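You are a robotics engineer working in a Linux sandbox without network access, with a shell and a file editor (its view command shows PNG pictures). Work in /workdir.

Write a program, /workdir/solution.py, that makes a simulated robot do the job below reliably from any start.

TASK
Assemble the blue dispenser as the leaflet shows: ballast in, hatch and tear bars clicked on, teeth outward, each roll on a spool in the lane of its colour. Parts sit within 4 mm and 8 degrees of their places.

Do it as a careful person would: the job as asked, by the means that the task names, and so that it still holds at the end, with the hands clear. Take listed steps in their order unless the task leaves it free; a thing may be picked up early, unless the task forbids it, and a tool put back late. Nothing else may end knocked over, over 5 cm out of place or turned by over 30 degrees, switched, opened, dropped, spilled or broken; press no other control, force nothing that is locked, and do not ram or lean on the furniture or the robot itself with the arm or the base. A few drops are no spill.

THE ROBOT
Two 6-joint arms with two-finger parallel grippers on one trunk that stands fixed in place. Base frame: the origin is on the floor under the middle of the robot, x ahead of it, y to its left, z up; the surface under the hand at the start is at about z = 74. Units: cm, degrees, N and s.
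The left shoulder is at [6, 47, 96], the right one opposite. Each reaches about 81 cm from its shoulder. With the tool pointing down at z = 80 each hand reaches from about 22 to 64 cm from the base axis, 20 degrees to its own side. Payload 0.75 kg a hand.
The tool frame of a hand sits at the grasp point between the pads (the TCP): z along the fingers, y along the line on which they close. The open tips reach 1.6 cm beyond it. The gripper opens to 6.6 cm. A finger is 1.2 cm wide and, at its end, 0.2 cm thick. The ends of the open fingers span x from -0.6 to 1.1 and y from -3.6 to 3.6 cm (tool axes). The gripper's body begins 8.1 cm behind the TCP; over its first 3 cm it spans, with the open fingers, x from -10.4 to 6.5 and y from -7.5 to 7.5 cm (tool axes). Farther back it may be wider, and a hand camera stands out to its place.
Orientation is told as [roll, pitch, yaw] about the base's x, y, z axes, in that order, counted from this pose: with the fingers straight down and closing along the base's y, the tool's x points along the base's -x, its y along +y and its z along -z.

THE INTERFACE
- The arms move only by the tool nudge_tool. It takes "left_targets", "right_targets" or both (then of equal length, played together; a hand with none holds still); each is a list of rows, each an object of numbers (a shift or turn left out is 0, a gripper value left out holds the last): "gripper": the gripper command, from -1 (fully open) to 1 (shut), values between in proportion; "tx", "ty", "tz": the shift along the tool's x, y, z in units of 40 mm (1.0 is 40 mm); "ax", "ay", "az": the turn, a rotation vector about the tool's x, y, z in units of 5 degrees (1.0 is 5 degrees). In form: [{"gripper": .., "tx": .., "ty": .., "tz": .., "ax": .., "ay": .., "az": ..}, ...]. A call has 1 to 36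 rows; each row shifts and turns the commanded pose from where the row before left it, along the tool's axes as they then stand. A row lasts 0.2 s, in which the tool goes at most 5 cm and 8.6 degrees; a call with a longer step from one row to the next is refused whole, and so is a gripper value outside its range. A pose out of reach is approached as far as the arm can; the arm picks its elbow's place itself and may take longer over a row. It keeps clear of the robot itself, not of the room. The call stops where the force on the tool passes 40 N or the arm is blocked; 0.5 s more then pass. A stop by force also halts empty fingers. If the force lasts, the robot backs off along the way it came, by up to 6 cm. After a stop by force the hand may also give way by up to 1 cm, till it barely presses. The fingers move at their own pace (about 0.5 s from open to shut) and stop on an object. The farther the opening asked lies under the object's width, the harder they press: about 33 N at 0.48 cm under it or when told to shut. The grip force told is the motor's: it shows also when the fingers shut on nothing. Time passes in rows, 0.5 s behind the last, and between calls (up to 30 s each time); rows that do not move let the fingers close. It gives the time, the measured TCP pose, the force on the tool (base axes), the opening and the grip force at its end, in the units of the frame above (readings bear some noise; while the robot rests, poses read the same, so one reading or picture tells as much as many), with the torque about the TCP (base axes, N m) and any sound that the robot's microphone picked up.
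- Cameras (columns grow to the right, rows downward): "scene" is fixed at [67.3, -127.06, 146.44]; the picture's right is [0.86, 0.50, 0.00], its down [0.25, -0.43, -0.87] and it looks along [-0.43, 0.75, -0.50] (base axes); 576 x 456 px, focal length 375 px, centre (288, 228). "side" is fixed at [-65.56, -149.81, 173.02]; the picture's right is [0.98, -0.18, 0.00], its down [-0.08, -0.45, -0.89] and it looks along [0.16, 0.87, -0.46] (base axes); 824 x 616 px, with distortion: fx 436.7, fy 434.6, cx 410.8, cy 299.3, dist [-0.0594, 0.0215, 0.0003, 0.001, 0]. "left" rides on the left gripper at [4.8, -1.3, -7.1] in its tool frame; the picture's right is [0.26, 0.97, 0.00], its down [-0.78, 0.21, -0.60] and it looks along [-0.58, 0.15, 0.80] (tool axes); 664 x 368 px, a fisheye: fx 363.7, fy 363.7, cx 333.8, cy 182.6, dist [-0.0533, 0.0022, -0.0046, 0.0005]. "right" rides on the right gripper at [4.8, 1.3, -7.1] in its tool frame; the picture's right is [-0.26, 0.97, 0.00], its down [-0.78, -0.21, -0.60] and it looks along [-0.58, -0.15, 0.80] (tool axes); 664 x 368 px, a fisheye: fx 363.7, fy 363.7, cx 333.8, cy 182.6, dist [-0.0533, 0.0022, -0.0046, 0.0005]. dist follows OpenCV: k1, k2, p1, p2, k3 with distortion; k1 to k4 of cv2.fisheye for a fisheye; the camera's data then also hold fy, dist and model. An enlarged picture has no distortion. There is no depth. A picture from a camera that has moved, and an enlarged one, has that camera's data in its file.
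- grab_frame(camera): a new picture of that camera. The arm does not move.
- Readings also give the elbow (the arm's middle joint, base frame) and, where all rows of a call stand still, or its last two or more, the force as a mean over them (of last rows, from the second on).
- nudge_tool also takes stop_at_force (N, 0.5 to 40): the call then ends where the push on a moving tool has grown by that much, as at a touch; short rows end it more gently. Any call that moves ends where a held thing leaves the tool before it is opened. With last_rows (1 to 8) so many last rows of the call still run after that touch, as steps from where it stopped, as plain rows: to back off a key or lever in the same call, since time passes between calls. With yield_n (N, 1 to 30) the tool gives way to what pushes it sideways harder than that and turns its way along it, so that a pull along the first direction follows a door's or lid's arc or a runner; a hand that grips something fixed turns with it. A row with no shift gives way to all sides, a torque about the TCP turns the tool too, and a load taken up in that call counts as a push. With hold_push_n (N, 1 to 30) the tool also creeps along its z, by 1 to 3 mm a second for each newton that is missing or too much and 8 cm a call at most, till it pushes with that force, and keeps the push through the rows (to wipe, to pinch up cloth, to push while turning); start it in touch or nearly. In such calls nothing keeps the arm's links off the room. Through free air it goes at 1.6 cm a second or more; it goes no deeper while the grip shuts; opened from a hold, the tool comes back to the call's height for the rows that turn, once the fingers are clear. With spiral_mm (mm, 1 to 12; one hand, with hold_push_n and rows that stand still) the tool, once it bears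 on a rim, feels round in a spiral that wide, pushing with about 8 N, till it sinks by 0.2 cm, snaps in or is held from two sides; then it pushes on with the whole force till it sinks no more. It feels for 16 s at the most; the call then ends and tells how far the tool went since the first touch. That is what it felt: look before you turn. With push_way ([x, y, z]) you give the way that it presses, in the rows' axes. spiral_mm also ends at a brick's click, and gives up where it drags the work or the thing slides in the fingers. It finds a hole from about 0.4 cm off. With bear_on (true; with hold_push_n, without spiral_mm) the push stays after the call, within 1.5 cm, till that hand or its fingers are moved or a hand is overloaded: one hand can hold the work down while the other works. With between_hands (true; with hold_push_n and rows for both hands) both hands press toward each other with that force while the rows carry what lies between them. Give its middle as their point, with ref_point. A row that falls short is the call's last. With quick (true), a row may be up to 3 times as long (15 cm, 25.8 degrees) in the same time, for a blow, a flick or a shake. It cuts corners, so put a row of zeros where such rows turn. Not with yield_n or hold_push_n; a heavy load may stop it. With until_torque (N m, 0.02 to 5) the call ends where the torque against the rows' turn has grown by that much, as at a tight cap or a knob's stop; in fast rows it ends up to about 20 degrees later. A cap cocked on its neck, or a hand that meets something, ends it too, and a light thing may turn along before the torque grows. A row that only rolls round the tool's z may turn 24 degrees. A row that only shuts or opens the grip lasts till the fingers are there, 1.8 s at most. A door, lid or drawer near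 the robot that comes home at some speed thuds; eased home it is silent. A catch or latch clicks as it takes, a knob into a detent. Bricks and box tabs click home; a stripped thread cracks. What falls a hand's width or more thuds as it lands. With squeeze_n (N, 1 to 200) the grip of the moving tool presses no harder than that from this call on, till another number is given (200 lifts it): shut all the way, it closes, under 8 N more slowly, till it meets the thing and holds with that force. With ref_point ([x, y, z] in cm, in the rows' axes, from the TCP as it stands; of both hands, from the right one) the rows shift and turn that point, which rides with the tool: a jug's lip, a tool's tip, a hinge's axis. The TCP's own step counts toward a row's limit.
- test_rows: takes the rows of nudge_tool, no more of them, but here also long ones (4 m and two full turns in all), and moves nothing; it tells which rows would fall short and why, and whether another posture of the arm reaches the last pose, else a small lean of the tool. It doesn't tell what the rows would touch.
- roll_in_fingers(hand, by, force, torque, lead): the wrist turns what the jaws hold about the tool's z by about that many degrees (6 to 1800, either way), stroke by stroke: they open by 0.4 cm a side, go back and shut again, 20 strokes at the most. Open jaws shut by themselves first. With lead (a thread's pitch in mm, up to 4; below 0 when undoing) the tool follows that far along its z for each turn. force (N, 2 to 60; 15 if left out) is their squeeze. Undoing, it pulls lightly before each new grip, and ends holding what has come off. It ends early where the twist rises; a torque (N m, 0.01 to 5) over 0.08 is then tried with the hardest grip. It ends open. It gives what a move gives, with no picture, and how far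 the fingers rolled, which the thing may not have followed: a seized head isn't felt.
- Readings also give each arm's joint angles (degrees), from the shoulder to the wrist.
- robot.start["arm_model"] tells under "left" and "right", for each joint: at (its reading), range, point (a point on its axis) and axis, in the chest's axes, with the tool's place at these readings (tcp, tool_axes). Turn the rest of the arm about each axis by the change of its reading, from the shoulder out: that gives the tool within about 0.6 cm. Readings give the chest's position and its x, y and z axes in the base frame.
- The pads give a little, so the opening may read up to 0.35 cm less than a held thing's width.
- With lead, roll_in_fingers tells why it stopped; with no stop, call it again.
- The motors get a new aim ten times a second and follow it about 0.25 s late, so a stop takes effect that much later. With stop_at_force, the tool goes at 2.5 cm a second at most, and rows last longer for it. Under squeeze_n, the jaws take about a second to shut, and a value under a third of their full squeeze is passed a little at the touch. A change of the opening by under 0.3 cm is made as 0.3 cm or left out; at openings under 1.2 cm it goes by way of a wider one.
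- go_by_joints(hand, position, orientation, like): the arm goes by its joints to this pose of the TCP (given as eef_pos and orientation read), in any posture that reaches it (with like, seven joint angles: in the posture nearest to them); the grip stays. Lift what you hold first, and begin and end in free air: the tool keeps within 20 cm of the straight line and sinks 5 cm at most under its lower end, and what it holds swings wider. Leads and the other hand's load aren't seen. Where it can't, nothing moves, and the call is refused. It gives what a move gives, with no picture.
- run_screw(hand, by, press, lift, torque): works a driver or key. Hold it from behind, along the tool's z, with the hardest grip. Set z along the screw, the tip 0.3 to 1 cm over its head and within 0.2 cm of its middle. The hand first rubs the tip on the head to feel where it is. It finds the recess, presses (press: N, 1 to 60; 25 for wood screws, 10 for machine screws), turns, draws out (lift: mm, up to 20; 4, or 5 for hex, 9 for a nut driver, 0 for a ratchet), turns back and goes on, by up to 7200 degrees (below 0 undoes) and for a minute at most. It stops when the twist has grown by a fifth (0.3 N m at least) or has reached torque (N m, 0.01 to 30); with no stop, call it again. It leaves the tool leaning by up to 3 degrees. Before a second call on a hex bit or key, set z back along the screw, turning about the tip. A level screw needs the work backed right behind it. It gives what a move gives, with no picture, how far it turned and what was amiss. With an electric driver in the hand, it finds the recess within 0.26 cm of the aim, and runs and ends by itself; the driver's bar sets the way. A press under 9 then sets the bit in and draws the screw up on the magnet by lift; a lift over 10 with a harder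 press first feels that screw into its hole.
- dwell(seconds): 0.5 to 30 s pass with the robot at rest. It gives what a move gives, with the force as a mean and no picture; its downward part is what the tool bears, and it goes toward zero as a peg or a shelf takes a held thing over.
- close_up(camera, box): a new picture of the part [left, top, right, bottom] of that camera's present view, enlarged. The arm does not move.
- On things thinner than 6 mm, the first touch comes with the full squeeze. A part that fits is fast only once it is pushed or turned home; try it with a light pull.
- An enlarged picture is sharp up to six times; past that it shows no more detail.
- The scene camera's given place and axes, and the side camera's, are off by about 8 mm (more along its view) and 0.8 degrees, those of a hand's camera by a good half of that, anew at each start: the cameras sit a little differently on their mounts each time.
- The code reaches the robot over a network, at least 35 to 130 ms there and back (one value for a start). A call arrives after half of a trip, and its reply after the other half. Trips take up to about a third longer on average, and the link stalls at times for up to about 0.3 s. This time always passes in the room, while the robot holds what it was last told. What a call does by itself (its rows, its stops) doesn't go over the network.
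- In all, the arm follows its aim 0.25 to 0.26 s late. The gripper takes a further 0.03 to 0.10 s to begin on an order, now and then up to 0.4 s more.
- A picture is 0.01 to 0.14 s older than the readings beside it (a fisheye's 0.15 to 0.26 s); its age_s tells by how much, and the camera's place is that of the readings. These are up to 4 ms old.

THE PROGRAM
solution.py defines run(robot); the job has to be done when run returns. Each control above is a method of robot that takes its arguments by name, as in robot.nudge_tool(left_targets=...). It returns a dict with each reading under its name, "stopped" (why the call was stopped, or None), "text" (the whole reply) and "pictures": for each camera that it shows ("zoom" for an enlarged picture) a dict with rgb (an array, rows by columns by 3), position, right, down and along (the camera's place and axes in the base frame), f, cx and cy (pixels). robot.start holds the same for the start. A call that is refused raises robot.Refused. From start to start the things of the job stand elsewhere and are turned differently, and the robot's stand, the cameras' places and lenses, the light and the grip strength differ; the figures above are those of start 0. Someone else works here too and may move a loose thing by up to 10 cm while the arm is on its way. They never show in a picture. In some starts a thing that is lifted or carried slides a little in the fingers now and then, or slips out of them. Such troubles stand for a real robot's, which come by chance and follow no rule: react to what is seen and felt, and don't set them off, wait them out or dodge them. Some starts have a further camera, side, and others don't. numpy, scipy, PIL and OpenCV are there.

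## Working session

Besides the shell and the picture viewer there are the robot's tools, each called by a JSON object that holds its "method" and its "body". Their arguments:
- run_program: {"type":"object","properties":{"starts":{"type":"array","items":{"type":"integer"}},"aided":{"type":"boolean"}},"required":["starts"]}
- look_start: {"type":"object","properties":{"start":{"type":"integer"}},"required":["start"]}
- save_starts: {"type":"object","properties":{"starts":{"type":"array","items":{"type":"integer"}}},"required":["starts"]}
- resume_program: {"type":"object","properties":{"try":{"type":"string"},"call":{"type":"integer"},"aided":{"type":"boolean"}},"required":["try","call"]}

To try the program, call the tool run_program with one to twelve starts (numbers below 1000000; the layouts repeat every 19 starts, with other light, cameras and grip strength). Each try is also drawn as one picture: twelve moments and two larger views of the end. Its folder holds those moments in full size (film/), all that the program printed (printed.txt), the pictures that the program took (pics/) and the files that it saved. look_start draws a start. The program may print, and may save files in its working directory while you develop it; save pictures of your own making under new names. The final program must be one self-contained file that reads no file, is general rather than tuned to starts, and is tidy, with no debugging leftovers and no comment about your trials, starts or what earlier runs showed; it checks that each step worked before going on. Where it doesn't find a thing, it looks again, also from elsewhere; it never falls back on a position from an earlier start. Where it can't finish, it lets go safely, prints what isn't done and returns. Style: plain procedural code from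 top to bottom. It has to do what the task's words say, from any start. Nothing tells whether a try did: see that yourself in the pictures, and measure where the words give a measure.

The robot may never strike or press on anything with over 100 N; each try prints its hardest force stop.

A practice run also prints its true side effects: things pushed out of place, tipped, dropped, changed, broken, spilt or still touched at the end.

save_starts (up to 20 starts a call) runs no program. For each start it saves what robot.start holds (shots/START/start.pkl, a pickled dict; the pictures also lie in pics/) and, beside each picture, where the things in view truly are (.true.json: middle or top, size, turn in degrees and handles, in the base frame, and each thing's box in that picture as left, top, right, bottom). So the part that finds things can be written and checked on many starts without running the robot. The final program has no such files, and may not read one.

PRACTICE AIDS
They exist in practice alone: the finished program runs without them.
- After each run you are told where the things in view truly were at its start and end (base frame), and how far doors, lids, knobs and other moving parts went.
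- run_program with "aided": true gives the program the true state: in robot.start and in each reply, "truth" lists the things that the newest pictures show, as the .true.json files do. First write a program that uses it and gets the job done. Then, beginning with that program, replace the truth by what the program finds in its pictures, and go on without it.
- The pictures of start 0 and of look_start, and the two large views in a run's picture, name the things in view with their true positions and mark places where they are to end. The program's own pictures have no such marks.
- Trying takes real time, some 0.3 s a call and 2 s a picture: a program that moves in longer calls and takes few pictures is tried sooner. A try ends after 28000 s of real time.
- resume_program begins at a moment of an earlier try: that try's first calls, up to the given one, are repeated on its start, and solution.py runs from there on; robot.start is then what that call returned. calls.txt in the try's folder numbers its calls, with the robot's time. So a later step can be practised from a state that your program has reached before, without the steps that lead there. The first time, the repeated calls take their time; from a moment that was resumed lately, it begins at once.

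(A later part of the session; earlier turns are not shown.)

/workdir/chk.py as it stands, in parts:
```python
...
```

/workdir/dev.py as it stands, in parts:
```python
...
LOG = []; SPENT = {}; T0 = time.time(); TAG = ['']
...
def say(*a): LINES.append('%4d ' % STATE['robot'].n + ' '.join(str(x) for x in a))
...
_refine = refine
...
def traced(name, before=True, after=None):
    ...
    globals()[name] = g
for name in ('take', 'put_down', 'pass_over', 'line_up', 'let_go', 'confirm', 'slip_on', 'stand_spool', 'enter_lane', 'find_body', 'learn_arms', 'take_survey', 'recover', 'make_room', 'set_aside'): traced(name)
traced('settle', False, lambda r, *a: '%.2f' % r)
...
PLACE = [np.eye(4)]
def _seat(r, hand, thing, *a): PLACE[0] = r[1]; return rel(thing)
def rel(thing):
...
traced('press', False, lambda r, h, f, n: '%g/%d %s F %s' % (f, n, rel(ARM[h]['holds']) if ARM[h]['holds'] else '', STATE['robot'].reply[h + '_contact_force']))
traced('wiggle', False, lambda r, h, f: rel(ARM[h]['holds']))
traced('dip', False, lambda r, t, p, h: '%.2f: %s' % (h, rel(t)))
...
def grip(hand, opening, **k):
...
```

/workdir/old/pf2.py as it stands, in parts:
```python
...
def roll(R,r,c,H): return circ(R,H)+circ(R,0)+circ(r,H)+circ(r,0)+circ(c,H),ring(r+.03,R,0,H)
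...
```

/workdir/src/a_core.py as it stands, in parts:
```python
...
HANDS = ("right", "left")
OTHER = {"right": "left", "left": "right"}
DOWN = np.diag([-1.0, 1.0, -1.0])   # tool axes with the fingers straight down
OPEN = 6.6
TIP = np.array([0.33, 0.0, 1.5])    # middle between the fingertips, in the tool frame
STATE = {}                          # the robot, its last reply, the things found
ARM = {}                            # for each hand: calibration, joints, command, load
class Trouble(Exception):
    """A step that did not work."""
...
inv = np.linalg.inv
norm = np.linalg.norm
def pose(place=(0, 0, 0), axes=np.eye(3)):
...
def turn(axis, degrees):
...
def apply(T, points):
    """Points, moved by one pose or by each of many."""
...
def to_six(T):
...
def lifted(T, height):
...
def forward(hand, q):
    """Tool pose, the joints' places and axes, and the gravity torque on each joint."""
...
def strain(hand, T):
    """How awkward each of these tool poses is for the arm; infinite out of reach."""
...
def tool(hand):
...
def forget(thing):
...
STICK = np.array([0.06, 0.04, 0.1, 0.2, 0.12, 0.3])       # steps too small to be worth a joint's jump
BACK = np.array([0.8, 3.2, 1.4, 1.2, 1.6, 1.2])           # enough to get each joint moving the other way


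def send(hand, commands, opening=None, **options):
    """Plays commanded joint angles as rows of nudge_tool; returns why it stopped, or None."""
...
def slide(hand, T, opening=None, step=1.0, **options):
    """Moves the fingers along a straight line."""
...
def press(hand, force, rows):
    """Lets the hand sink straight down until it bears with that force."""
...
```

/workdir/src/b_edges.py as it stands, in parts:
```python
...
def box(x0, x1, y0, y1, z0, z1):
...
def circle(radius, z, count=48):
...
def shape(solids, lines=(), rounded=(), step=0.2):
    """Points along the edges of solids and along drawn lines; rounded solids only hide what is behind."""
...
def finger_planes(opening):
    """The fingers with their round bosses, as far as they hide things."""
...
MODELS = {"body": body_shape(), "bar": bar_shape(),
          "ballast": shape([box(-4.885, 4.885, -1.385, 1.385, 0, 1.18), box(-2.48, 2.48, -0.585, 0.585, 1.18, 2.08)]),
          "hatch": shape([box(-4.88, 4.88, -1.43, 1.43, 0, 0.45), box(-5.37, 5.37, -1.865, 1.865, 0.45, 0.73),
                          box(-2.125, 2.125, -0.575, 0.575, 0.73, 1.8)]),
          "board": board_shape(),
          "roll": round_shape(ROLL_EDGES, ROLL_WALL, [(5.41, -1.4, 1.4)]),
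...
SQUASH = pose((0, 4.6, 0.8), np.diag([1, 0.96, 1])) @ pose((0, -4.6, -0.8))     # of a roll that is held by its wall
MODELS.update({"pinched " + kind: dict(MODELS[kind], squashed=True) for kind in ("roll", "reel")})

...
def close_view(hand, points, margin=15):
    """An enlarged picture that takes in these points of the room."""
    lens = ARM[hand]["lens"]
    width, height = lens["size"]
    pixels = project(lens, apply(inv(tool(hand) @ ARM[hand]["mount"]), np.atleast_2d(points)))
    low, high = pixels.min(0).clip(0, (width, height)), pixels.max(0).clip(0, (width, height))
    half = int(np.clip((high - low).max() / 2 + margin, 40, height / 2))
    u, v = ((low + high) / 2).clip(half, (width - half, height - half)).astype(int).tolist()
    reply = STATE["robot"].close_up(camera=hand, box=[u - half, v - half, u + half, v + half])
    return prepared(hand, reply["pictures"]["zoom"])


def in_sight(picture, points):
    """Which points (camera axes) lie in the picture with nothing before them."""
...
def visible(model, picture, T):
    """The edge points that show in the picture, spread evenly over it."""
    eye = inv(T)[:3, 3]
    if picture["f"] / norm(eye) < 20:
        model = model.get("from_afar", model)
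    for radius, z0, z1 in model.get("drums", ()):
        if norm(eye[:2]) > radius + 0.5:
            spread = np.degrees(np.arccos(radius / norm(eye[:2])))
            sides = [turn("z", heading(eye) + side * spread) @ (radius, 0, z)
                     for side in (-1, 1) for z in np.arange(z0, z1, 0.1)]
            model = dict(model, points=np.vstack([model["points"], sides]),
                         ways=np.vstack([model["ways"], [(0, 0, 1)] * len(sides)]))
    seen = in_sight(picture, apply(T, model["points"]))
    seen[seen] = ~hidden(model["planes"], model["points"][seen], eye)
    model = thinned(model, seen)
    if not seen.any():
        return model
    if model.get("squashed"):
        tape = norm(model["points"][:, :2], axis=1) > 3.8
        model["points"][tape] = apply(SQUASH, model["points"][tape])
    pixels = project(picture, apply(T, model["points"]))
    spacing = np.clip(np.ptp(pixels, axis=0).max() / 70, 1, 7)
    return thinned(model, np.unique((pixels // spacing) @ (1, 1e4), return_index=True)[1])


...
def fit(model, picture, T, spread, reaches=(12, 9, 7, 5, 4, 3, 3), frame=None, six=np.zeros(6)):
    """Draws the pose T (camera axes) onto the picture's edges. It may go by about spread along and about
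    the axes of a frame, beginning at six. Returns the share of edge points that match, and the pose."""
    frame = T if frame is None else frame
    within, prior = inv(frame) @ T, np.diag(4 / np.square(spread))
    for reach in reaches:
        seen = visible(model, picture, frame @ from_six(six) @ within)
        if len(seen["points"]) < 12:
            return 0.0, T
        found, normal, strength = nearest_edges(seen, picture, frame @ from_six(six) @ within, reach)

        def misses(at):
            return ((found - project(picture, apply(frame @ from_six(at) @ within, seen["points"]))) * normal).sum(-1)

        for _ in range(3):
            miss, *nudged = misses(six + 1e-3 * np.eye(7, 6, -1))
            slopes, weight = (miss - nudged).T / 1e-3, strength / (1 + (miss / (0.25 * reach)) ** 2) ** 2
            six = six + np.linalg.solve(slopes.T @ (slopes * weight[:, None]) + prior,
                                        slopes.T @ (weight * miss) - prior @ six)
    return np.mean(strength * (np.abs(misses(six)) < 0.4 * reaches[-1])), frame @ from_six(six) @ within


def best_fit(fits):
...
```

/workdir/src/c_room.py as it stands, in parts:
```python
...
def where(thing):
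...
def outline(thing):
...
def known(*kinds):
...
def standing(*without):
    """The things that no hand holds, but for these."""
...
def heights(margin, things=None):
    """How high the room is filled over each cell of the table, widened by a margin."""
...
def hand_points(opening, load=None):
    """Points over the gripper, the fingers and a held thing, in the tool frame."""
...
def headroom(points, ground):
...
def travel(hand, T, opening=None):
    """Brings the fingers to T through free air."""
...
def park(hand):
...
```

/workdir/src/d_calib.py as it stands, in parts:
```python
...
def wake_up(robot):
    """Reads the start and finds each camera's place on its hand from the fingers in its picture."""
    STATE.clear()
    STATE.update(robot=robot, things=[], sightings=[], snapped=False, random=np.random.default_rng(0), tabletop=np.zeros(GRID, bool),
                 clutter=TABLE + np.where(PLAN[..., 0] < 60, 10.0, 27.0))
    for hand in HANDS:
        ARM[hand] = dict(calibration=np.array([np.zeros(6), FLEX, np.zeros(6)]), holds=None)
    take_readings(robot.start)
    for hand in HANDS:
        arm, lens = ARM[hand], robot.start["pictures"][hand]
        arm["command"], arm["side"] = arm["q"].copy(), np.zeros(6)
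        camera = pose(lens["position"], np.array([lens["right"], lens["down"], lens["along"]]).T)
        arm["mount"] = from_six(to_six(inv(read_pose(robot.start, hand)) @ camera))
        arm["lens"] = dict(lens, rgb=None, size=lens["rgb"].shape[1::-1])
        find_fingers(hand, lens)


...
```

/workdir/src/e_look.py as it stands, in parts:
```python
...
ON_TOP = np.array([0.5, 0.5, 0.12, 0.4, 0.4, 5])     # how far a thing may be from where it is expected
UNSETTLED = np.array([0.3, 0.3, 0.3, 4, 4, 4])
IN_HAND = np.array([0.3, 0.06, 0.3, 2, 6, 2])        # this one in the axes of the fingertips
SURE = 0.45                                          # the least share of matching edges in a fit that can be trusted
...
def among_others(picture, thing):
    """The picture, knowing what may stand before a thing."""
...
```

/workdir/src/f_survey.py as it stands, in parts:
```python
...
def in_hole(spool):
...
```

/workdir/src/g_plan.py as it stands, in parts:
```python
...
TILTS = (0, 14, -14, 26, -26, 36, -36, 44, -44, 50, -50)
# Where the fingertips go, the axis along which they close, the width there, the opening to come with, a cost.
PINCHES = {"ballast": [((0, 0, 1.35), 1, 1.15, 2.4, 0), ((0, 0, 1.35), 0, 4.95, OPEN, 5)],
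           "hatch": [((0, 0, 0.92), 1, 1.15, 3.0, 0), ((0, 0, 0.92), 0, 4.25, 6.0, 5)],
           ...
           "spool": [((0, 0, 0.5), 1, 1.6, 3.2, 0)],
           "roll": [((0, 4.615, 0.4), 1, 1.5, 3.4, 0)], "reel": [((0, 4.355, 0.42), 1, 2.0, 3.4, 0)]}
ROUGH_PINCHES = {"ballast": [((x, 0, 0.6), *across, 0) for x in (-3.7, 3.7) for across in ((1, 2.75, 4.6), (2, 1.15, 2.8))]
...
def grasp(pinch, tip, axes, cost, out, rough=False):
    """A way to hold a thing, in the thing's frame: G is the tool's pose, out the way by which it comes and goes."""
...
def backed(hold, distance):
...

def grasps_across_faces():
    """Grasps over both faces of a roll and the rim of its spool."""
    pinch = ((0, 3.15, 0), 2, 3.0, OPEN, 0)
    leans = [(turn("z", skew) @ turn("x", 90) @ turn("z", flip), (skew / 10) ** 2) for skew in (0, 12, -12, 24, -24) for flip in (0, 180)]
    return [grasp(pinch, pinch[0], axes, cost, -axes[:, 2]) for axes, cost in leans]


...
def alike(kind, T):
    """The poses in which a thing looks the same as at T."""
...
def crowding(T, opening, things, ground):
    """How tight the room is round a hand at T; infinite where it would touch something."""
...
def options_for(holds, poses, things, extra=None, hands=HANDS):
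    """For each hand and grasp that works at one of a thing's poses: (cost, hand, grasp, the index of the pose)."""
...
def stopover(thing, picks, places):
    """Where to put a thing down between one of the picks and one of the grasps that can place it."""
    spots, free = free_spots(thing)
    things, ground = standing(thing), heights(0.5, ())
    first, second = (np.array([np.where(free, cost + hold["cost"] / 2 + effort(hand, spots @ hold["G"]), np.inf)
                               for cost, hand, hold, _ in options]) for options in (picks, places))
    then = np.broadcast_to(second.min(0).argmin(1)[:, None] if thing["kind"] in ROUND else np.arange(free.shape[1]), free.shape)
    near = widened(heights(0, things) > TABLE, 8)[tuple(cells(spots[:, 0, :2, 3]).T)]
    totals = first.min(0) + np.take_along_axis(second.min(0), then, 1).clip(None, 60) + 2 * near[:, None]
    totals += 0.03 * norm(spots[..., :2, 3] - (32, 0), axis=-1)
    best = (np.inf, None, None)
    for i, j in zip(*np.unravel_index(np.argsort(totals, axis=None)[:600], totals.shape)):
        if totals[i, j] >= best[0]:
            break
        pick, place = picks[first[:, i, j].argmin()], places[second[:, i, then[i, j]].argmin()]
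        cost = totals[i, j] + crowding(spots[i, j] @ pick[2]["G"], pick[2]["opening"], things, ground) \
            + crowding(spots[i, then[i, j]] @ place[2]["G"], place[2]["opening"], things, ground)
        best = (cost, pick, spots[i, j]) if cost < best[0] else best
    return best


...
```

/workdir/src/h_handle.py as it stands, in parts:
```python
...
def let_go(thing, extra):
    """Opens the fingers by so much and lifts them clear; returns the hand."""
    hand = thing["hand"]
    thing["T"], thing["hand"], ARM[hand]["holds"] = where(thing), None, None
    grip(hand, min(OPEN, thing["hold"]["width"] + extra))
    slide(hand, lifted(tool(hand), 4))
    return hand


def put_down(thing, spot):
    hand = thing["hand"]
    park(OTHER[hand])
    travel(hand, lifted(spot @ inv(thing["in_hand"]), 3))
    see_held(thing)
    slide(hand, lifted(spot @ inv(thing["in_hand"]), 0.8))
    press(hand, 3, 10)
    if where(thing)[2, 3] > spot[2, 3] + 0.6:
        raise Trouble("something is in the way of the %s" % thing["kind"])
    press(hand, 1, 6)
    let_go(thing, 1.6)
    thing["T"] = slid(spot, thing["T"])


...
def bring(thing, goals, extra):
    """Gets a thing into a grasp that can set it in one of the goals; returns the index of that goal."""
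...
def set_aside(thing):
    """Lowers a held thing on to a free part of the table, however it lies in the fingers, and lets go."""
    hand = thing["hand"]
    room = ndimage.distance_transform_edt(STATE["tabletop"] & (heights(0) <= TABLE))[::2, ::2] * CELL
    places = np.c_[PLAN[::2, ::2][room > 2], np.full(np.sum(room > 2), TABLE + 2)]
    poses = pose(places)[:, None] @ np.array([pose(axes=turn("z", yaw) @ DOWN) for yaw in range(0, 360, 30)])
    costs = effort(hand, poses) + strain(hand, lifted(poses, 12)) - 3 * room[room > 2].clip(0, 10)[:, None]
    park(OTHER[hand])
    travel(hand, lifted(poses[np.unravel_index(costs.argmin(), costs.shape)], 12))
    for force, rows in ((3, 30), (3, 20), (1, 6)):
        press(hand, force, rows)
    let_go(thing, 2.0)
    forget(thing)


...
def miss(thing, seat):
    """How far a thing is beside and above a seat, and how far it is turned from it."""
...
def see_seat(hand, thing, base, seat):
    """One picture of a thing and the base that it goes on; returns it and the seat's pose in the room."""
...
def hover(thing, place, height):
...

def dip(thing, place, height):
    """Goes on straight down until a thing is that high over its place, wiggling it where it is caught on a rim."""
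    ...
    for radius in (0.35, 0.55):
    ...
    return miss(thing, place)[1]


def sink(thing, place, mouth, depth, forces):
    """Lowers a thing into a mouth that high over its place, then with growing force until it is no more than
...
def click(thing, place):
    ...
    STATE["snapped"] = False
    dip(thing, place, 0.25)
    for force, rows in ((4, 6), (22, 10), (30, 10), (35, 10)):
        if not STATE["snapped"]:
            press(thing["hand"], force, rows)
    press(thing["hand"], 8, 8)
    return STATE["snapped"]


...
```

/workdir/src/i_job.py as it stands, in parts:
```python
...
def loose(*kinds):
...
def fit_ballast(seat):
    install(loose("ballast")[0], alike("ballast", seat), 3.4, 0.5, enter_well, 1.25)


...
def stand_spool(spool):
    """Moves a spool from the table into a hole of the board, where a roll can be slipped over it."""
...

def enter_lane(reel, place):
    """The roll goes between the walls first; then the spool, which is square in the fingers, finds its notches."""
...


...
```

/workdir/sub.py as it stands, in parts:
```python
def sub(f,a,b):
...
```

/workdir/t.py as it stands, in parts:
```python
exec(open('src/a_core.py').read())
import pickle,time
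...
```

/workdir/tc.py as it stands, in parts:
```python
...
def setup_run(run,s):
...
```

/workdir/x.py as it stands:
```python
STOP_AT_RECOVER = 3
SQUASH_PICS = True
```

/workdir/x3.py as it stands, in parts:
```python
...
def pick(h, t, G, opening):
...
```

View /workdir/v/a.png

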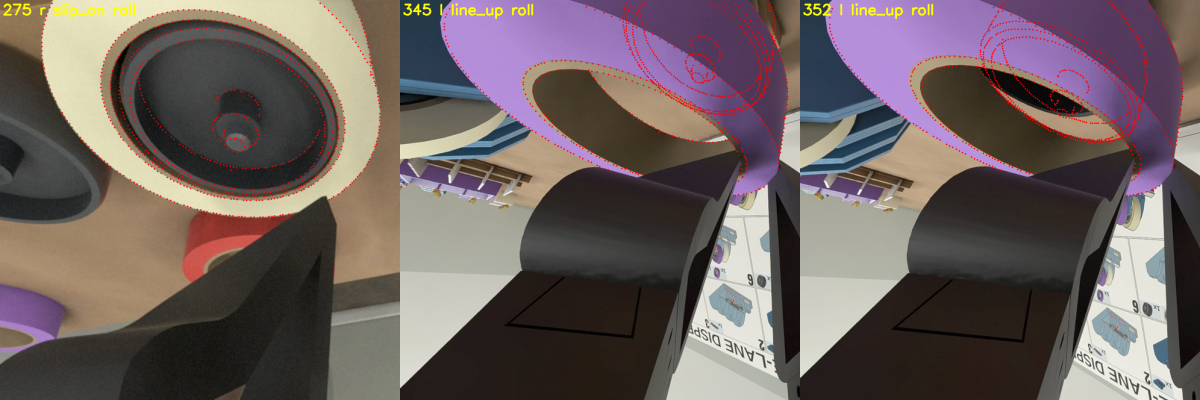

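```bash
cd /workdir && python3 - <<'E'
from sub import sub
s=open('src/a_core.py').read()
s+='''

def bear_down(hand, force):
    """Presses on what the fingers already touch, aiming aside so that the soft joints push straight down."""
    T, places, axes, _ = forward(hand, ARM[hand]["q"] + ARM[hand]["calibration"][0])
    levers = np.cross(axes, apply(T, TIP) - places)
    way = -levers.T @ (levers[:, 2] / STIFFNESS)
    way /= norm(way)
    nudge(hand, [{}] * 12, hold_push_n=float(np.clip(-force * way[2], 1, 30)), push_way=(way @ T[:3, :3]).tolist())
'''
open('src/a_core.py','w').write(s)
sub('src/a_core.py','''other way

''','''other way
STIFFNESS = np.array([34, 94, 280, 18, 14, 10])           # N m per radian

''')
sub('src/d_calib.py','dict(lens, rgb=None, size=lens["rgb"].shape[1::-1])','dict(lens, rgb=lens["rgb"][..., :0])')
sub('src/b_edges.py','width, height = lens["size"]','height, width = lens["rgb"].shape[:2]')
sub('src/b_edges.py','''        tape = norm(model["points"][:, :2], axis=1) > 3.8
        model["points"][tape] = apply(SQUASH, model["points"][tape])
''','''        tape = norm(model["points"][:, :2], axis=1, keepdims=True) > 3.8
        model["points"] = np.where(tape, apply(SQUASH, model["points"]), model["points"] + (0, PLAY, 0))
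''')
sub('src/b_edges.py','''MODELS.update(''','''PLAY = 0.15     # of a spool in its roll
MODELS.update(''')
sub('src/g_plan.py','''           "roll": [((0, 4.615, 0.4), 1, 1.5, 3.4, 0)], "reel": [((0, 4.355, 0.42), 1, 2.0, 3.4, 0)]}''','''           "roll": [((0, 4.615, 0.4), 1, 1.5, 3.4, 0)], "reel": [((0, 4.355, 0.42), 1, 1.9, 3.4, 0)]}
FINGERTIPS = ((0, 0, 0), 1, 0, 0, 0)''')
sub('src/g_plan.py','''crowding(spots[i, j] @ pick[2]["G"], pick[2]["opening"], things, ground) \\''','''crowding(lifted(spots[i, j] @ pick[2]["G"], drop), pick[2]["opening"], things, ground) \\''')
sub('src/g_plan.py','''    things, ground = standing(thing), heights(0.5, ())
    first,''','''    things, ground, drop = standing(thing), heights(0.5, ()), 0.8 if thing.get("hand") else 0.2
    first,''')
sub('src/g_plan.py','''def grasps_across_faces():''','''def pokes():
    """Ways to bring the shut fingertips down on the origin."""
    leans = [turn("z", yaw) @ DOWN @ turn("y", tilt) for yaw in range(0, 360, 20) for tilt in TILTS]
    return [grasp(FINGERTIPS, (0, 0, 0.5 * abs(axes[2, 0])), axes, 10 * axes[2, 0] ** 2, (0, 0, 1)) for axes in leans]


def grasps_across_faces():''')
sub('src/h_handle.py','spot[2, 3] + 0.6:','spot[2, 3] + 1.0:')
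sub('src/h_handle.py','''    grip(hand, min(OPEN, thing["hold"]["width"] + extra))
    slide(hand, lifted(tool(hand), 4))
''','''    for _ in range(3):
        if grip(hand, min(OPEN, thing["hold"]["width"] + extra)) > thing["width"] + extra / 2:
            break
    slide(hand, lifted(tool(hand), 4))
''')
sub('src/h_handle.py','''    hand = thing["hand"]
    room = ndimage''','''    hand, lean = thing["hand"], thing["in_hand"][:3, :3].T if thing["in_hand"][2, 2] < -0.6 else DOWN
    room = ndimage''')
sub('src/h_handle.py','turn("z", yaw) @ DOWN) for yaw in range(0, 360, 30)','turn("z", yaw) @ lean) for yaw in range(0, 360, 30)')
sub('src/h_handle.py','''def dip(thing, place, height):''','''def peek(thing, base, seat, height):
    """Looks past a held thing at a seat that it is going to hide, and comes over it; returns its pose in the room."""
    hand, mount, edges = thing["hand"], ARM[thing["hand"]]["mount"], MODELS[base["kind"]]["points"]
    edges = apply(base["T"], edges[(norm(edges[:, :2] - seat[:2, 3], axis=1) < 3.55) & (edges[:, 2] > 1)])
    lens = dict(ARM[hand]["lens"], screens=[(mount, finger_planes(thing["width"])),
                                            (inv(thing["in_hand"]) @ mount, MODELS[thing["kind"]]["planes"])])
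    shifts = np.array([shift for radius in range(0, 13, 2) for up in (0, 2, 5) for shift in circle(radius, up, 12)])
    poses = pose(shifts) @ lifted(base["T"] @ seat @ inv(thing["in_hand"]), height + 2)
    own, ground = hand_points(thing["width"], thing), heights(1.5)
    blurred = np.vstack([edges + shift for shift in circle(0.8, 0, 4)])
    merits = [min(0.7, in_sight(lens, apply(inv(T @ mount), blurred)).mean()) - (headroom(apply(T, own), ground) < 1) for T in poses]
    park(OTHER[hand])
    travel(hand, poses[np.argmax(merits - norm(shifts, axis=1) / 40 - strain(hand, poses) / 200)])
    place = see_seat(hand, thing, base, seat)[1]
    travel(hand, lifted(place @ inv(thing["in_hand"]), height + 2))
    see_held(thing)
    return place


def dip(thing, place, height):''')
sub('src/h_handle.py','''    dip(thing, place, 0.25)
    for force, rows in ((4, 6), (22, 10), (30, 10), (35, 10)):
        if not STATE["snapped"]:
            press(thing["hand"], force, rows)
    press(thing["hand"], 8, 8)
    return STATE["snapped"]
''','''    dip(thing, place, -0.05)
    press(thing["hand"], 4, 6)
    for force in (20, 27, 32):
        if not STATE["snapped"]:
            bear_down(thing["hand"], force)
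    bear_down(thing["hand"], 6)
    return STATE["snapped"]


def poke(point):
    """Brings the shut fingertips of one hand just over a point; returns the hand."""
    options = options_for(pokes(), pose([point + (0, 0, 0.3)]), standing())
    if not options:
        raise Trouble("no finger reaches a thing that has to be pushed")
    _, hand, hold, _ = options[0]
    park(OTHER[hand])
    travel(hand, pose(point) @ backed(hold, 2.5), 0)
    slide(hand, pose(point) @ backed(hold, 1))
    settle(hand, pose(point) @ backed(hold, 1), 0.15)
    return hand
''')
s=open('src/i_job.py').read()
a=s.index('    for _ in range(3):\n        seat = seats[bring(spool');b=s.index('def enter_lane')
s=s[:a]+'''    for radius in (0.2, 0.35):
        seat = seats[bring(spool, board["T"] @ seats, 1.4)]
        place = peek(spool, board, seat, 1.3)
        for spot in pose([(0, 0, 0)] + circle(radius, 0, 6)) @ place:
            hover(spool, spot, 1.2)
            if sink(spool, spot, 0.7, 0.35, (3,)):
                hand = let_go(spool, 1.4)
                spool["T"] = board["T"] @ seat
                see_standing(spool, close_view(hand, outline(spool)))
                return
    raise Trouble("the spool does not go into the board")


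def push_home(hand, roll, spool):
    """Looks whether a roll has slid all the way down its spool, and pushes on its high side until it has."""
    for _ in range(5):
        picture = close_view(hand, outline(roll))
        quality, T = best_fit(refine("roll", lifted(spool["T"], height), picture, UNSETTLED) for height in (0, 0.7, 1.4, 2.1, 2.8))
        if quality < SURE:
            break
        roll["T"], rim = T, apply(T, circle(4.7, 1.5))
        flush = see_standing(spool, picture)[2, 3] + 1.5
        if rim[:, 2].max() < flush + 0.35:
            forget(spool)
            roll.update(kind="reel", T=spool["T"])
            return
        hand = poke(rim[rim[:, 2].argmax()])
        for height in (0.8, 0.3, 4.5):
            slide(hand, lifted(tool(hand), flush + height - apply(tool(hand), TIP)[2]), OPEN if height > 1 else None, 0.3)
    forget(roll)
    raise Trouble("the roll does not slide down its spool")


def slip_on(roll):
    """Lowers a roll over a spool that stands in the board; the two then count as one reel."""
    spools = [spool for spool in loose("spool") if in_hole(spool)]
    seats = alike("roll", np.eye(4))
    for _ in range(3):
        index = bring(roll, np.vstack([lifted(spool["T"] @ seats, 2.2) for spool in spools]), 1.6)
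        spool = spools[index // len(seats)]
        place = peek(roll, spool, seats[index % len(seats)], 3.5)
        hover(roll, place, 3.5)
        in_bore = 1.5 - apply(inv(roll["in_hand"]), hand_points(roll["width"]))[:, 2].min()
        if dip(roll, place, in_bore + 0.5) < 2.4:
            return push_home(let_go(roll, 1.2), roll, spool)
        slide(roll["hand"], lifted(tool(roll["hand"]), 5.5 - miss(roll, place)[1]))
    raise Trouble("the roll does not go over the spool")


'''+s[b:]
open('src/i_job.py','w').write(s)
sub('src/i_job.py','3.4, 0.5, enter_well','3.4, 0.38, enter_well')
sub('src/g_plan.py','[((0, 0, 1.35), 1, 1.15, 2.4, 0), ((0, 0, 1.35), 0','[((0, 0, 1.4), 1, 1.15, 2.4, 0), ((0, 0, 1.35), 0')
sub('dev.py',"'line_up', 'let_go'","'line_up', 'peek', 'poke', 'push_home', 'let_go'")
sub('dev.py',"traced('wiggle'","""def spy_look(h):
    t = ARM[h]['holds']
    if not globals().get('CLICK_PICS') or t['kind'] != 'bar': return ''
    b = known('body')[0]; P = close_view(h, np.vstack([outline(t), where(t)[:3, 3] + box(-4, 4, -4, 4, -1, 1)]))
    q1, T = _refine('bar', where(t), among_others(P, t), 2 * IN_HAND, tool(h) @ pose(TIP)); q2, B = _refine('body', PLACE[1], among_others(P, b), ON_TOP)
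    LOG[-1].update(fits=[('bar', T), ('body', B)], priors=[('bar', T, q1), ('body', B, q2)]); six = to_six(inv(B @ PLACE[2]) @ T)
    return 'SEEN %s slid %s q %.2f %.2f' % (six, to_six(inv(where(t)) @ T)[1:4], q1, q2)
_bear = bear_down
def bear_down(h, f):
    if f == 20: say('   before', spy_look(h))
    _bear(h, f); F = STATE['robot'].reply[h + '_contact_force']; say('    bear_down', f, rel(ARM[h]['holds']) if ARM[h]['holds'] else '', 'F', F, spy_look(h) if f == 20 or f > 20 and not STATE['snapped'] else '')
traced('wiggle'""")
sub('dev.py',"def _seat(r, hand, thing, *a): PLACE[0] = r[1];","def _seat(r, hand, thing, base, seat): PLACE[:] = r[1], r[1] @ inv(seat), seat;")
E
printf 'STOP_AT_RECOVER = 3\nCLICK_PICS = True\n' > x.py; ./build.sh dev.py x.py
cat > fake.py <<'E'
# dry run of single functions with a perfect stand-in robot, to catch slips of the pen
exec(open('th.py').read())
def setup(run,s,cp):
    L=setup_run(run,s,cp)
    for h in HANDS:
        if ARM[h]['lens']['rgb'] is None: ARM[h]['lens']['rgb']=np.zeros((368,664,0))
    return L
def nudge(hand,rows,**o):
    a=ARM[hand];a['q']=a['command'].copy()
    if 'gripper' in rows[0]: a['opening']=(1-rows[0]['gripper'])*3.3
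    if o: print('   nudge',o)
def follow(hand,path,opening=None,**o):
    ARM[hand]['q']=ARM[hand]['command']=np.array(path[-1]);print('  go',hand,tool(hand)[:3,3],tool(hand)[:3,2],len(path))
    if opening is not None: ARM[hand]['opening']=opening
def settle(*a,**k): return 0
def close_view(*a,**k): return None
def see_held(*a,**k): pass
def see_standing(t,p): return t['T']
E
cat > t9.py <<'E'
exec(open('fake.py').read())
setup(24,8,352);r=ARM['left']['holds'];n=[0]
def refine(k,T,*a): n[0]+=1;return (1 if n[0] in (2,6) else .5),T@pose(axes=turn('x',10*(n[0]<5)))
t0=time.time();slip_on(r);print(time.time()-t0);bear_down('left',20)
setup(24,3,401)
try: stand_spool(ARM['left']['holds'])
except Trouble as t: print(t)
E
python3 t9.py 2>&1 | cut -c1-150 | head -28
```

```text
unused: ['STOP_AT_RECOVER', 'CLICK_PICS']
  go left [52.39 13.49 84.37] [-0.1  -0.58 -0.81] 13
  go left [49.39  8.3  84.37] [-0.1  -0.58 -0.81] 5
  go left [49.39  8.3  82.87] [-0.1  -0.58 -0.81] 2
  go left [49.39  8.3  82.37] [-0.1  -0.58 -0.81] 1
  go left [49.39  8.3  80.4 ] [-0.1  -0.58 -0.81] 8
  go left [49.39  8.3  84.4 ] [-0.1  -0.58 -0.81] 5
  go left [44.78 12.37 83.69] [ 0.04  0.24 -0.97] 14
  go left [44.78 12.37 82.19] [ 0.04  0.24 -0.97] 2
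  go left [44.78 12.37 80.38] [ 0.04  0.24 -0.97] 7
  go left [44.78 12.37 79.88] [ 0.04  0.24 -0.97] 2
  go left [44.78 12.37 84.08] [ 0.04  0.24 -0.97] 15
1.2227509021759033
   nudge {'hold_push_n': 19.53593372761443, 'push_way': [-0.27453417375987366, -0.21018306331607786, 0.9383251394548975]}
  go left [42.48  8.83 83.83] [-0. -0. -1.] 12
  go left [37.29  5.83 81.83] [-0. -0. -1.] 9
  go left [37.29  5.83 80.23] [-0. -0. -1.] 2
  go left [37.29  5.83 79.73] [-0. -0. -1.] 1
  go left [37.29  5.83 79.23] [-0. -0. -1.] 3
   nudge {'hold_push_n': 3, 'push_way': [-0.04840430357152698, -0.033500404247910724, 0.9982658695512845]}
  go left [37.49  5.83 80.23] [-0. -0. -1.] 2
  go left [37.49  5.83 79.73] [-0. -0. -1.] 1
  go left [37.49  5.83 79.23] [-0. -0. -1.] 3
   nudge {'hold_push_n': 3, 'push_way': [-0.048519341057976124, -0.033355805623939125, 0.9982651269950672]}
  go left [37.39  6.   80.23] [-0. -0. -1.] 2
  go left [37.39  6.   79.73] [-0. -0. -1.] 1
  go left [37.39  6.   79.23] [-0. -0. -1.] 3
   nudge {'hold_push_n': 3, 'push_way': [-0.048545296076561516, -0.03333007050037692, 0.9982647247244985]}
  go left [37.19  6.   80.23] [-0. -0. -1.] 2
```

```bash
cd /workdir && ls && cat build.sh && cat x.py && wc -l src/*.py dev.py solution.py
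```

```text
build.sh
chk.py
ck.py
cp.py
dev.py
e1.txt
e2.txt
exp.py
fake.py
lay.py
lay2.py
ld.py
lg.py
mkcp.py
mont.py
o1.txt
o2.txt
off1.py
off2.py
old
pfit.py
pics
pv.py
pw.py
runs
shots
solution.py
src
start0
sub.py
t.py
t3.py
t5.py
t6.py
t7.py
t8.py
t9.py
tc.py
tf.py
th.py
tr.sh
ts.py
ts2.py
ts3.py
ts4.py
ts5.py
v
x.py
x3.py
x4.py
x6.py
xa.py
#!/bin/bash
# build.sh files... : sources + dev harness + experiment
cd /workdir; cat src/[a-z]_*.py "$@" > solution.py; python3 chk.py
STOP_AT_RECOVER = 3
CLICK_PICS = True
   294 src/a_core.py
   336 src/b_edges.py
   157 src/c_room.py
   143 src/d_calib.py
    85 src/e_look.py
   176 src/f_survey.py
   257 src/g_plan.py
   245 src/h_handle.py
   174 src/i_job.py
   119 dev.py
  1988 solution.py
  3974 total
```

```bash
cd /workdir && cat src/h_handle.py
```

```text
# ---------------------------------------------------------------- taking, passing and putting down

def seize(thing, hand, hold, T, distance):
    """Comes in from that distance and shuts the fingers on a thing seen at T."""
    way = -T[:3, :3] @ hold["out"]
    slide(hand, T @ backed(hold, distance))
    settle(hand, T @ backed(hold, distance), 0.11, way=way)
    slide(hand, T @ backed(hold, 0.6))
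    for _ in range(2):
        if (apply(T @ hold["G"], TIP) - apply(tool(hand), TIP)) @ way > 0.15:
            slide(hand, T @ hold["G"])
    width = grip(hand, 0)
    if abs(width - hold["width"]) > 0.5:
        grip(hand, hold["opening"])
        slide(hand, T @ backed(hold, distance + 2))
        raise Trouble("the fingers missed the %s" % thing["kind"])
    thing.update(hand=hand, hold=hold, in_hand=inv(tool(hand)) @ T, width=min(width, hold["width"]), fallen=False)
    ARM[hand]["holds"], ARM[OTHER[hand]]["holds"] = thing, None


def take(thing, pick):
    """Picks a thing up, unless a last look shows it to lie otherwise than the pick assumed."""
    _, hand, hold, index = pick
    thing["T"] = expected = alike(thing["kind"], thing["T"])[index]
    park(OTHER[hand])
    travel(hand, expected @ backed(hold, 3.2), hold["opening"])
    T = see_standing(thing, close_view(hand, outline(thing)))
    if np.all(np.array(gap(expected, T)) < (0.8, 8)):
        seize(thing, hand, hold, T, 2)
        slide(hand, lifted(T @ hold["G"], 4))
        see_held(thing)


def let_go(thing, extra):
    """Opens the fingers by so much and lifts them clear; returns the hand."""
    hand = thing["hand"]
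    thing["T"], thing["hand"], ARM[hand]["holds"] = where(thing), None, None
    for _ in range(3):
        if grip(hand, min(OPEN, thing["hold"]["width"] + extra)) > thing["width"] + extra / 2:
            break
    slide(hand, lifted(tool(hand), 4))
    return hand


def put_down(thing, spot):
    hand = thing["hand"]
    park(OTHER[hand])
    travel(hand, lifted(spot @ inv(thing["in_hand"]), 3))
    see_held(thing)
    slide(hand, lifted(spot @ inv(thing["in_hand"]), 0.8))
    press(hand, 3, 10)
    if where(thing)[2, 3] > spot[2, 3] + 1.0:
        raise Trouble("something is in the way of the %s" % thing["kind"])
    press(hand, 1, 6)
    let_go(thing, 1.6)
    thing["T"] = slid(spot, thing["T"])


def pass_over(thing, T, spin, hold):
    """The other hand takes the thing over in the air, at T."""
    giver, taker, given = thing["hand"], OTHER[thing["hand"]], thing["hold"]
    park(taker)
    travel(giver, T @ inv(thing["in_hand"]))
    see_held(thing)
    travel(taker, where(thing) @ spin @ backed(hold, 5), hold["opening"])
    picture = close_view(taker, outline(thing))
    picture["screens"].append((inv(tool(giver)) @ picture["camera"], finger_planes(ARM[giver]["opening"])))
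    quality, T = best_fit(refine(held_shape(thing), where(thing), picture, np.repeat((size, 4 * size), 3)) for size in (0.4, 0.7))
    if quality < SURE - 0.1:
        raise Trouble("the %s hand cannot make out the %s" % (taker, thing["kind"]))
    away = pose(6 * where(thing)[:3, :3] @ given["out"])
    seize(thing, taker, hold, T @ spin, 3)
    grip(giver, given["opening"])
    slide(giver, away @ tool(giver))
    see_held(thing)
    park(giver)


def bring(thing, goals, extra):
    """Gets a thing into a grasp that can set it in one of the goals; returns the index of that goal."""
    for other in STATE["things"]:
        if other.get("hand") and other is not thing:
            set_aside(other)
    for _ in range(12):
        cost, pick, action, detail = plan(thing, goals, extra, standing(thing))
        if cost == np.inf and thing.get("hand"):
            set_aside(thing)
            break
        elif cost == np.inf:
            make_room(thing, goals, extra)
        elif not thing.get("hand"):
            take(thing, pick)
        elif action == "put down":
            put_down(thing, detail)
        elif action == "pass":
            pass_over(thing, *detail)
        else:
            return detail
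    raise Trouble("the %s could not be brought to its place" % thing["kind"])


def make_room(thing, goals, extra):
    """Moves away the loose part that keeps the hands from a thing."""
    for other in sorted(standing(thing), key=lambda other: gap(other["T"], thing["T"])[0])[:6]:
        if other["kind"] in PINCHES and "seat" not in other and plan(thing, goals, extra, standing(thing, other))[0] < np.inf:
            spots, free = free_spots(other)
            spots = spots[free & (norm((spots - thing["T"])[..., :2, 3], axis=-1) > 20)]
            spots = spots[np.argsort(norm(spots[:, :2, 3] - (42, other["T"][1, 3]), axis=1))[:200]]
            put_down(other, spots[bring(other, spots, 1.6)])
            return
    raise Trouble("no grasp brings the %s to its place" % thing["kind"])


def set_aside(thing):
    """Lowers a held thing on to a free part of the table, however it lies in the fingers, and lets go."""
    hand, lean = thing["hand"], thing["in_hand"][:3, :3].T if thing["in_hand"][2, 2] < -0.6 else DOWN
    room = ndimage.distance_transform_edt(STATE["tabletop"] & (heights(0) <= TABLE))[::2, ::2] * CELL
    places = np.c_[PLAN[::2, ::2][room > 2], np.full(np.sum(room > 2), TABLE + 2)]
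    poses = pose(places)[:, None] @ np.array([pose(axes=turn("z", yaw) @ lean) for yaw in range(0, 360, 30)])
    costs = effort(hand, poses) + strain(hand, lifted(poses, 12)) - 3 * room[room > 2].clip(0, 10)[:, None]
    park(OTHER[hand])
    travel(hand, lifted(poses[np.unravel_index(costs.argmin(), costs.shape)], 12))
    for force, rows in ((3, 30), (3, 20), (1, 6)):
        press(hand, force, rows)
    let_go(thing, 2.0)
    forget(thing)


# ---------------------------------------------------------------- setting a held thing into its seat

def miss(thing, seat):
    """How far a thing is beside and above a seat, and how far it is turned from it."""
    T = where(thing)
    angle = np.degrees(np.arccos(min(1, abs(T[:3, 2] @ seat[:3, 2])))) if thing["kind"] in ROUND else gap(T, seat)[1]
    return norm((T - seat)[:2, 3]), (T - seat)[2, 3], angle


def see_seat(hand, thing, base, seat):
    """One picture of a thing and the base that it goes on; returns it and the seat's pose in the room."""
    picture = close_view(hand, np.vstack([outline(thing), (base["T"] @ seat)[:3, 3] + box(-4, 4, -4, 4, -1, 1)]))
    if thing.get("hand"):
        see_held(thing, picture)
    return picture, see_standing(base, picture) @ seat


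def hover(thing, place, height):
    hand, P = thing["hand"], place @ inv(thing["in_hand"])
    slide(hand, lifted(P, height + 0.5))
    slide(hand, lifted(P, height))
    settle(hand, lifted(P, height), point=thing["in_hand"][:3, 3])


def line_up(thing, base, seat, height):
    """Holds a thing that high over its seat on a base, as seen from the hand; returns the seat's pose in the room."""
    hand = thing["hand"]
    park(OTHER[hand])
    travel(hand, lifted(base["T"] @ seat @ inv(thing["in_hand"]), height + 2))
    place = see_seat(hand, thing, base, seat)[1]
    for attempt in range(4):
        hover(thing, place, height)
        place = see_seat(hand, thing, base, seat)[1]
        beside, above, angle = miss(thing, place)
        if abs(above - height) < 0.4 and max(beside / 0.05, angle / 0.8) < 1.5 + attempt / 2:
            break
    return place


def peek(thing, base, seat, height):
    """Looks past a held thing at a seat that it is going to hide, and comes over it; returns its pose in the room."""
    hand, mount, edges = thing["hand"], ARM[thing["hand"]]["mount"], MODELS[base["kind"]]["points"]
    edges = apply(base["T"], edges[(norm(edges[:, :2] - seat[:2, 3], axis=1) < 3.55) & (edges[:, 2] > 1)])
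    lens = dict(ARM[hand]["lens"], screens=[(mount, finger_planes(thing["width"])),
                                            (inv(thing["in_hand"]) @ mount, MODELS[thing["kind"]]["planes"])])
    shifts = np.array([shift for radius in range(0, 13, 2) for up in (0, 2, 5) for shift in circle(radius, up, 12)])
    poses = pose(shifts) @ lifted(base["T"] @ seat @ inv(thing["in_hand"]), height + 2)
    own, ground = hand_points(thing["width"], thing), heights(1.5)
    blurred = np.vstack([edges + shift for shift in circle(0.8, 0, 4)])
    merits = [min(0.7, in_sight(lens, apply(inv(T @ mount), blurred)).mean()) - (headroom(apply(T, own), ground) < 1) for T in poses]
    park(OTHER[hand])
    travel(hand, poses[np.argmax(merits - norm(shifts, axis=1) / 40 - strain(hand, poses) / 200)])
    place = see_seat(hand, thing, base, seat)[1]
    travel(hand, lifted(place @ inv(thing["in_hand"]), height + 2))
    see_held(thing)
    return place


def dip(thing, place, height):
    """Goes on straight down until a thing is that high over its place, wiggling it where it is caught on a rim."""
    slide(thing["hand"], lifted(tool(thing["hand"]), height - miss(thing, place)[1]), step=0.25)
    for radius in (0.35, 0.55):
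        if miss(thing, place)[1] > height + 0.35:
            wiggle(thing["hand"], radius)
    return miss(thing, place)[1]


def sink(thing, place, mouth, depth, forces):
    """Lowers a thing into a mouth that high over its place, then with growing force until it is no more than
    depth above the place; tells whether it is."""
    dip(thing, place, mouth)
    for force in forces:
        press(thing["hand"], force, 8 + int(3 * max(0, miss(thing, place)[1])))
        if miss(thing, place)[1] < depth:
            press(thing["hand"], 1, 8)
            return True
    return False


def click(thing, place):
    """Presses a thing down until it is heard to snap in; tells whether it was."""
    STATE["snapped"] = False
    dip(thing, place, -0.05)
    press(thing["hand"], 4, 6)
    for force in (20, 27, 32):
        if not STATE["snapped"]:
            bear_down(thing["hand"], force)
    bear_down(thing["hand"], 6)
    return STATE["snapped"]


def poke(point):
    """Brings the shut fingertips of one hand just over a point; returns the hand."""
    options = options_for(pokes(), pose([point + (0, 0, 0.3)]), standing())
    if not options:
        raise Trouble("no finger reaches a thing that has to be pushed")
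    _, hand, hold, _ = options[0]
    park(OTHER[hand])
    travel(hand, pose(point) @ backed(hold, 2.5), 0)
    slide(hand, pose(point) @ backed(hold, 1))
    settle(hand, pose(point) @ backed(hold, 1), 0.15)
    return hand


def confirm(hand, thing, base, seat, within):
    """Looks whether a thing that was let go sits in its seat."""
    picture, place = see_seat(hand, thing, base, seat)
    picture = among_others(picture, thing)
    quality, thing["T"] = best_fit(refine(thing["kind"], T, picture, UNSETTLED) for T in (place, thing["T"]))
    beside, above, angle = miss(thing, place)
    if quality < SURE - 0.1:
        forget(thing)
    if quality < SURE - 0.1 or np.hypot(beside, above) > within or angle > 5:
        thing["fallen"] = True
        raise Trouble("the %s does not sit right" % thing["kind"])
```

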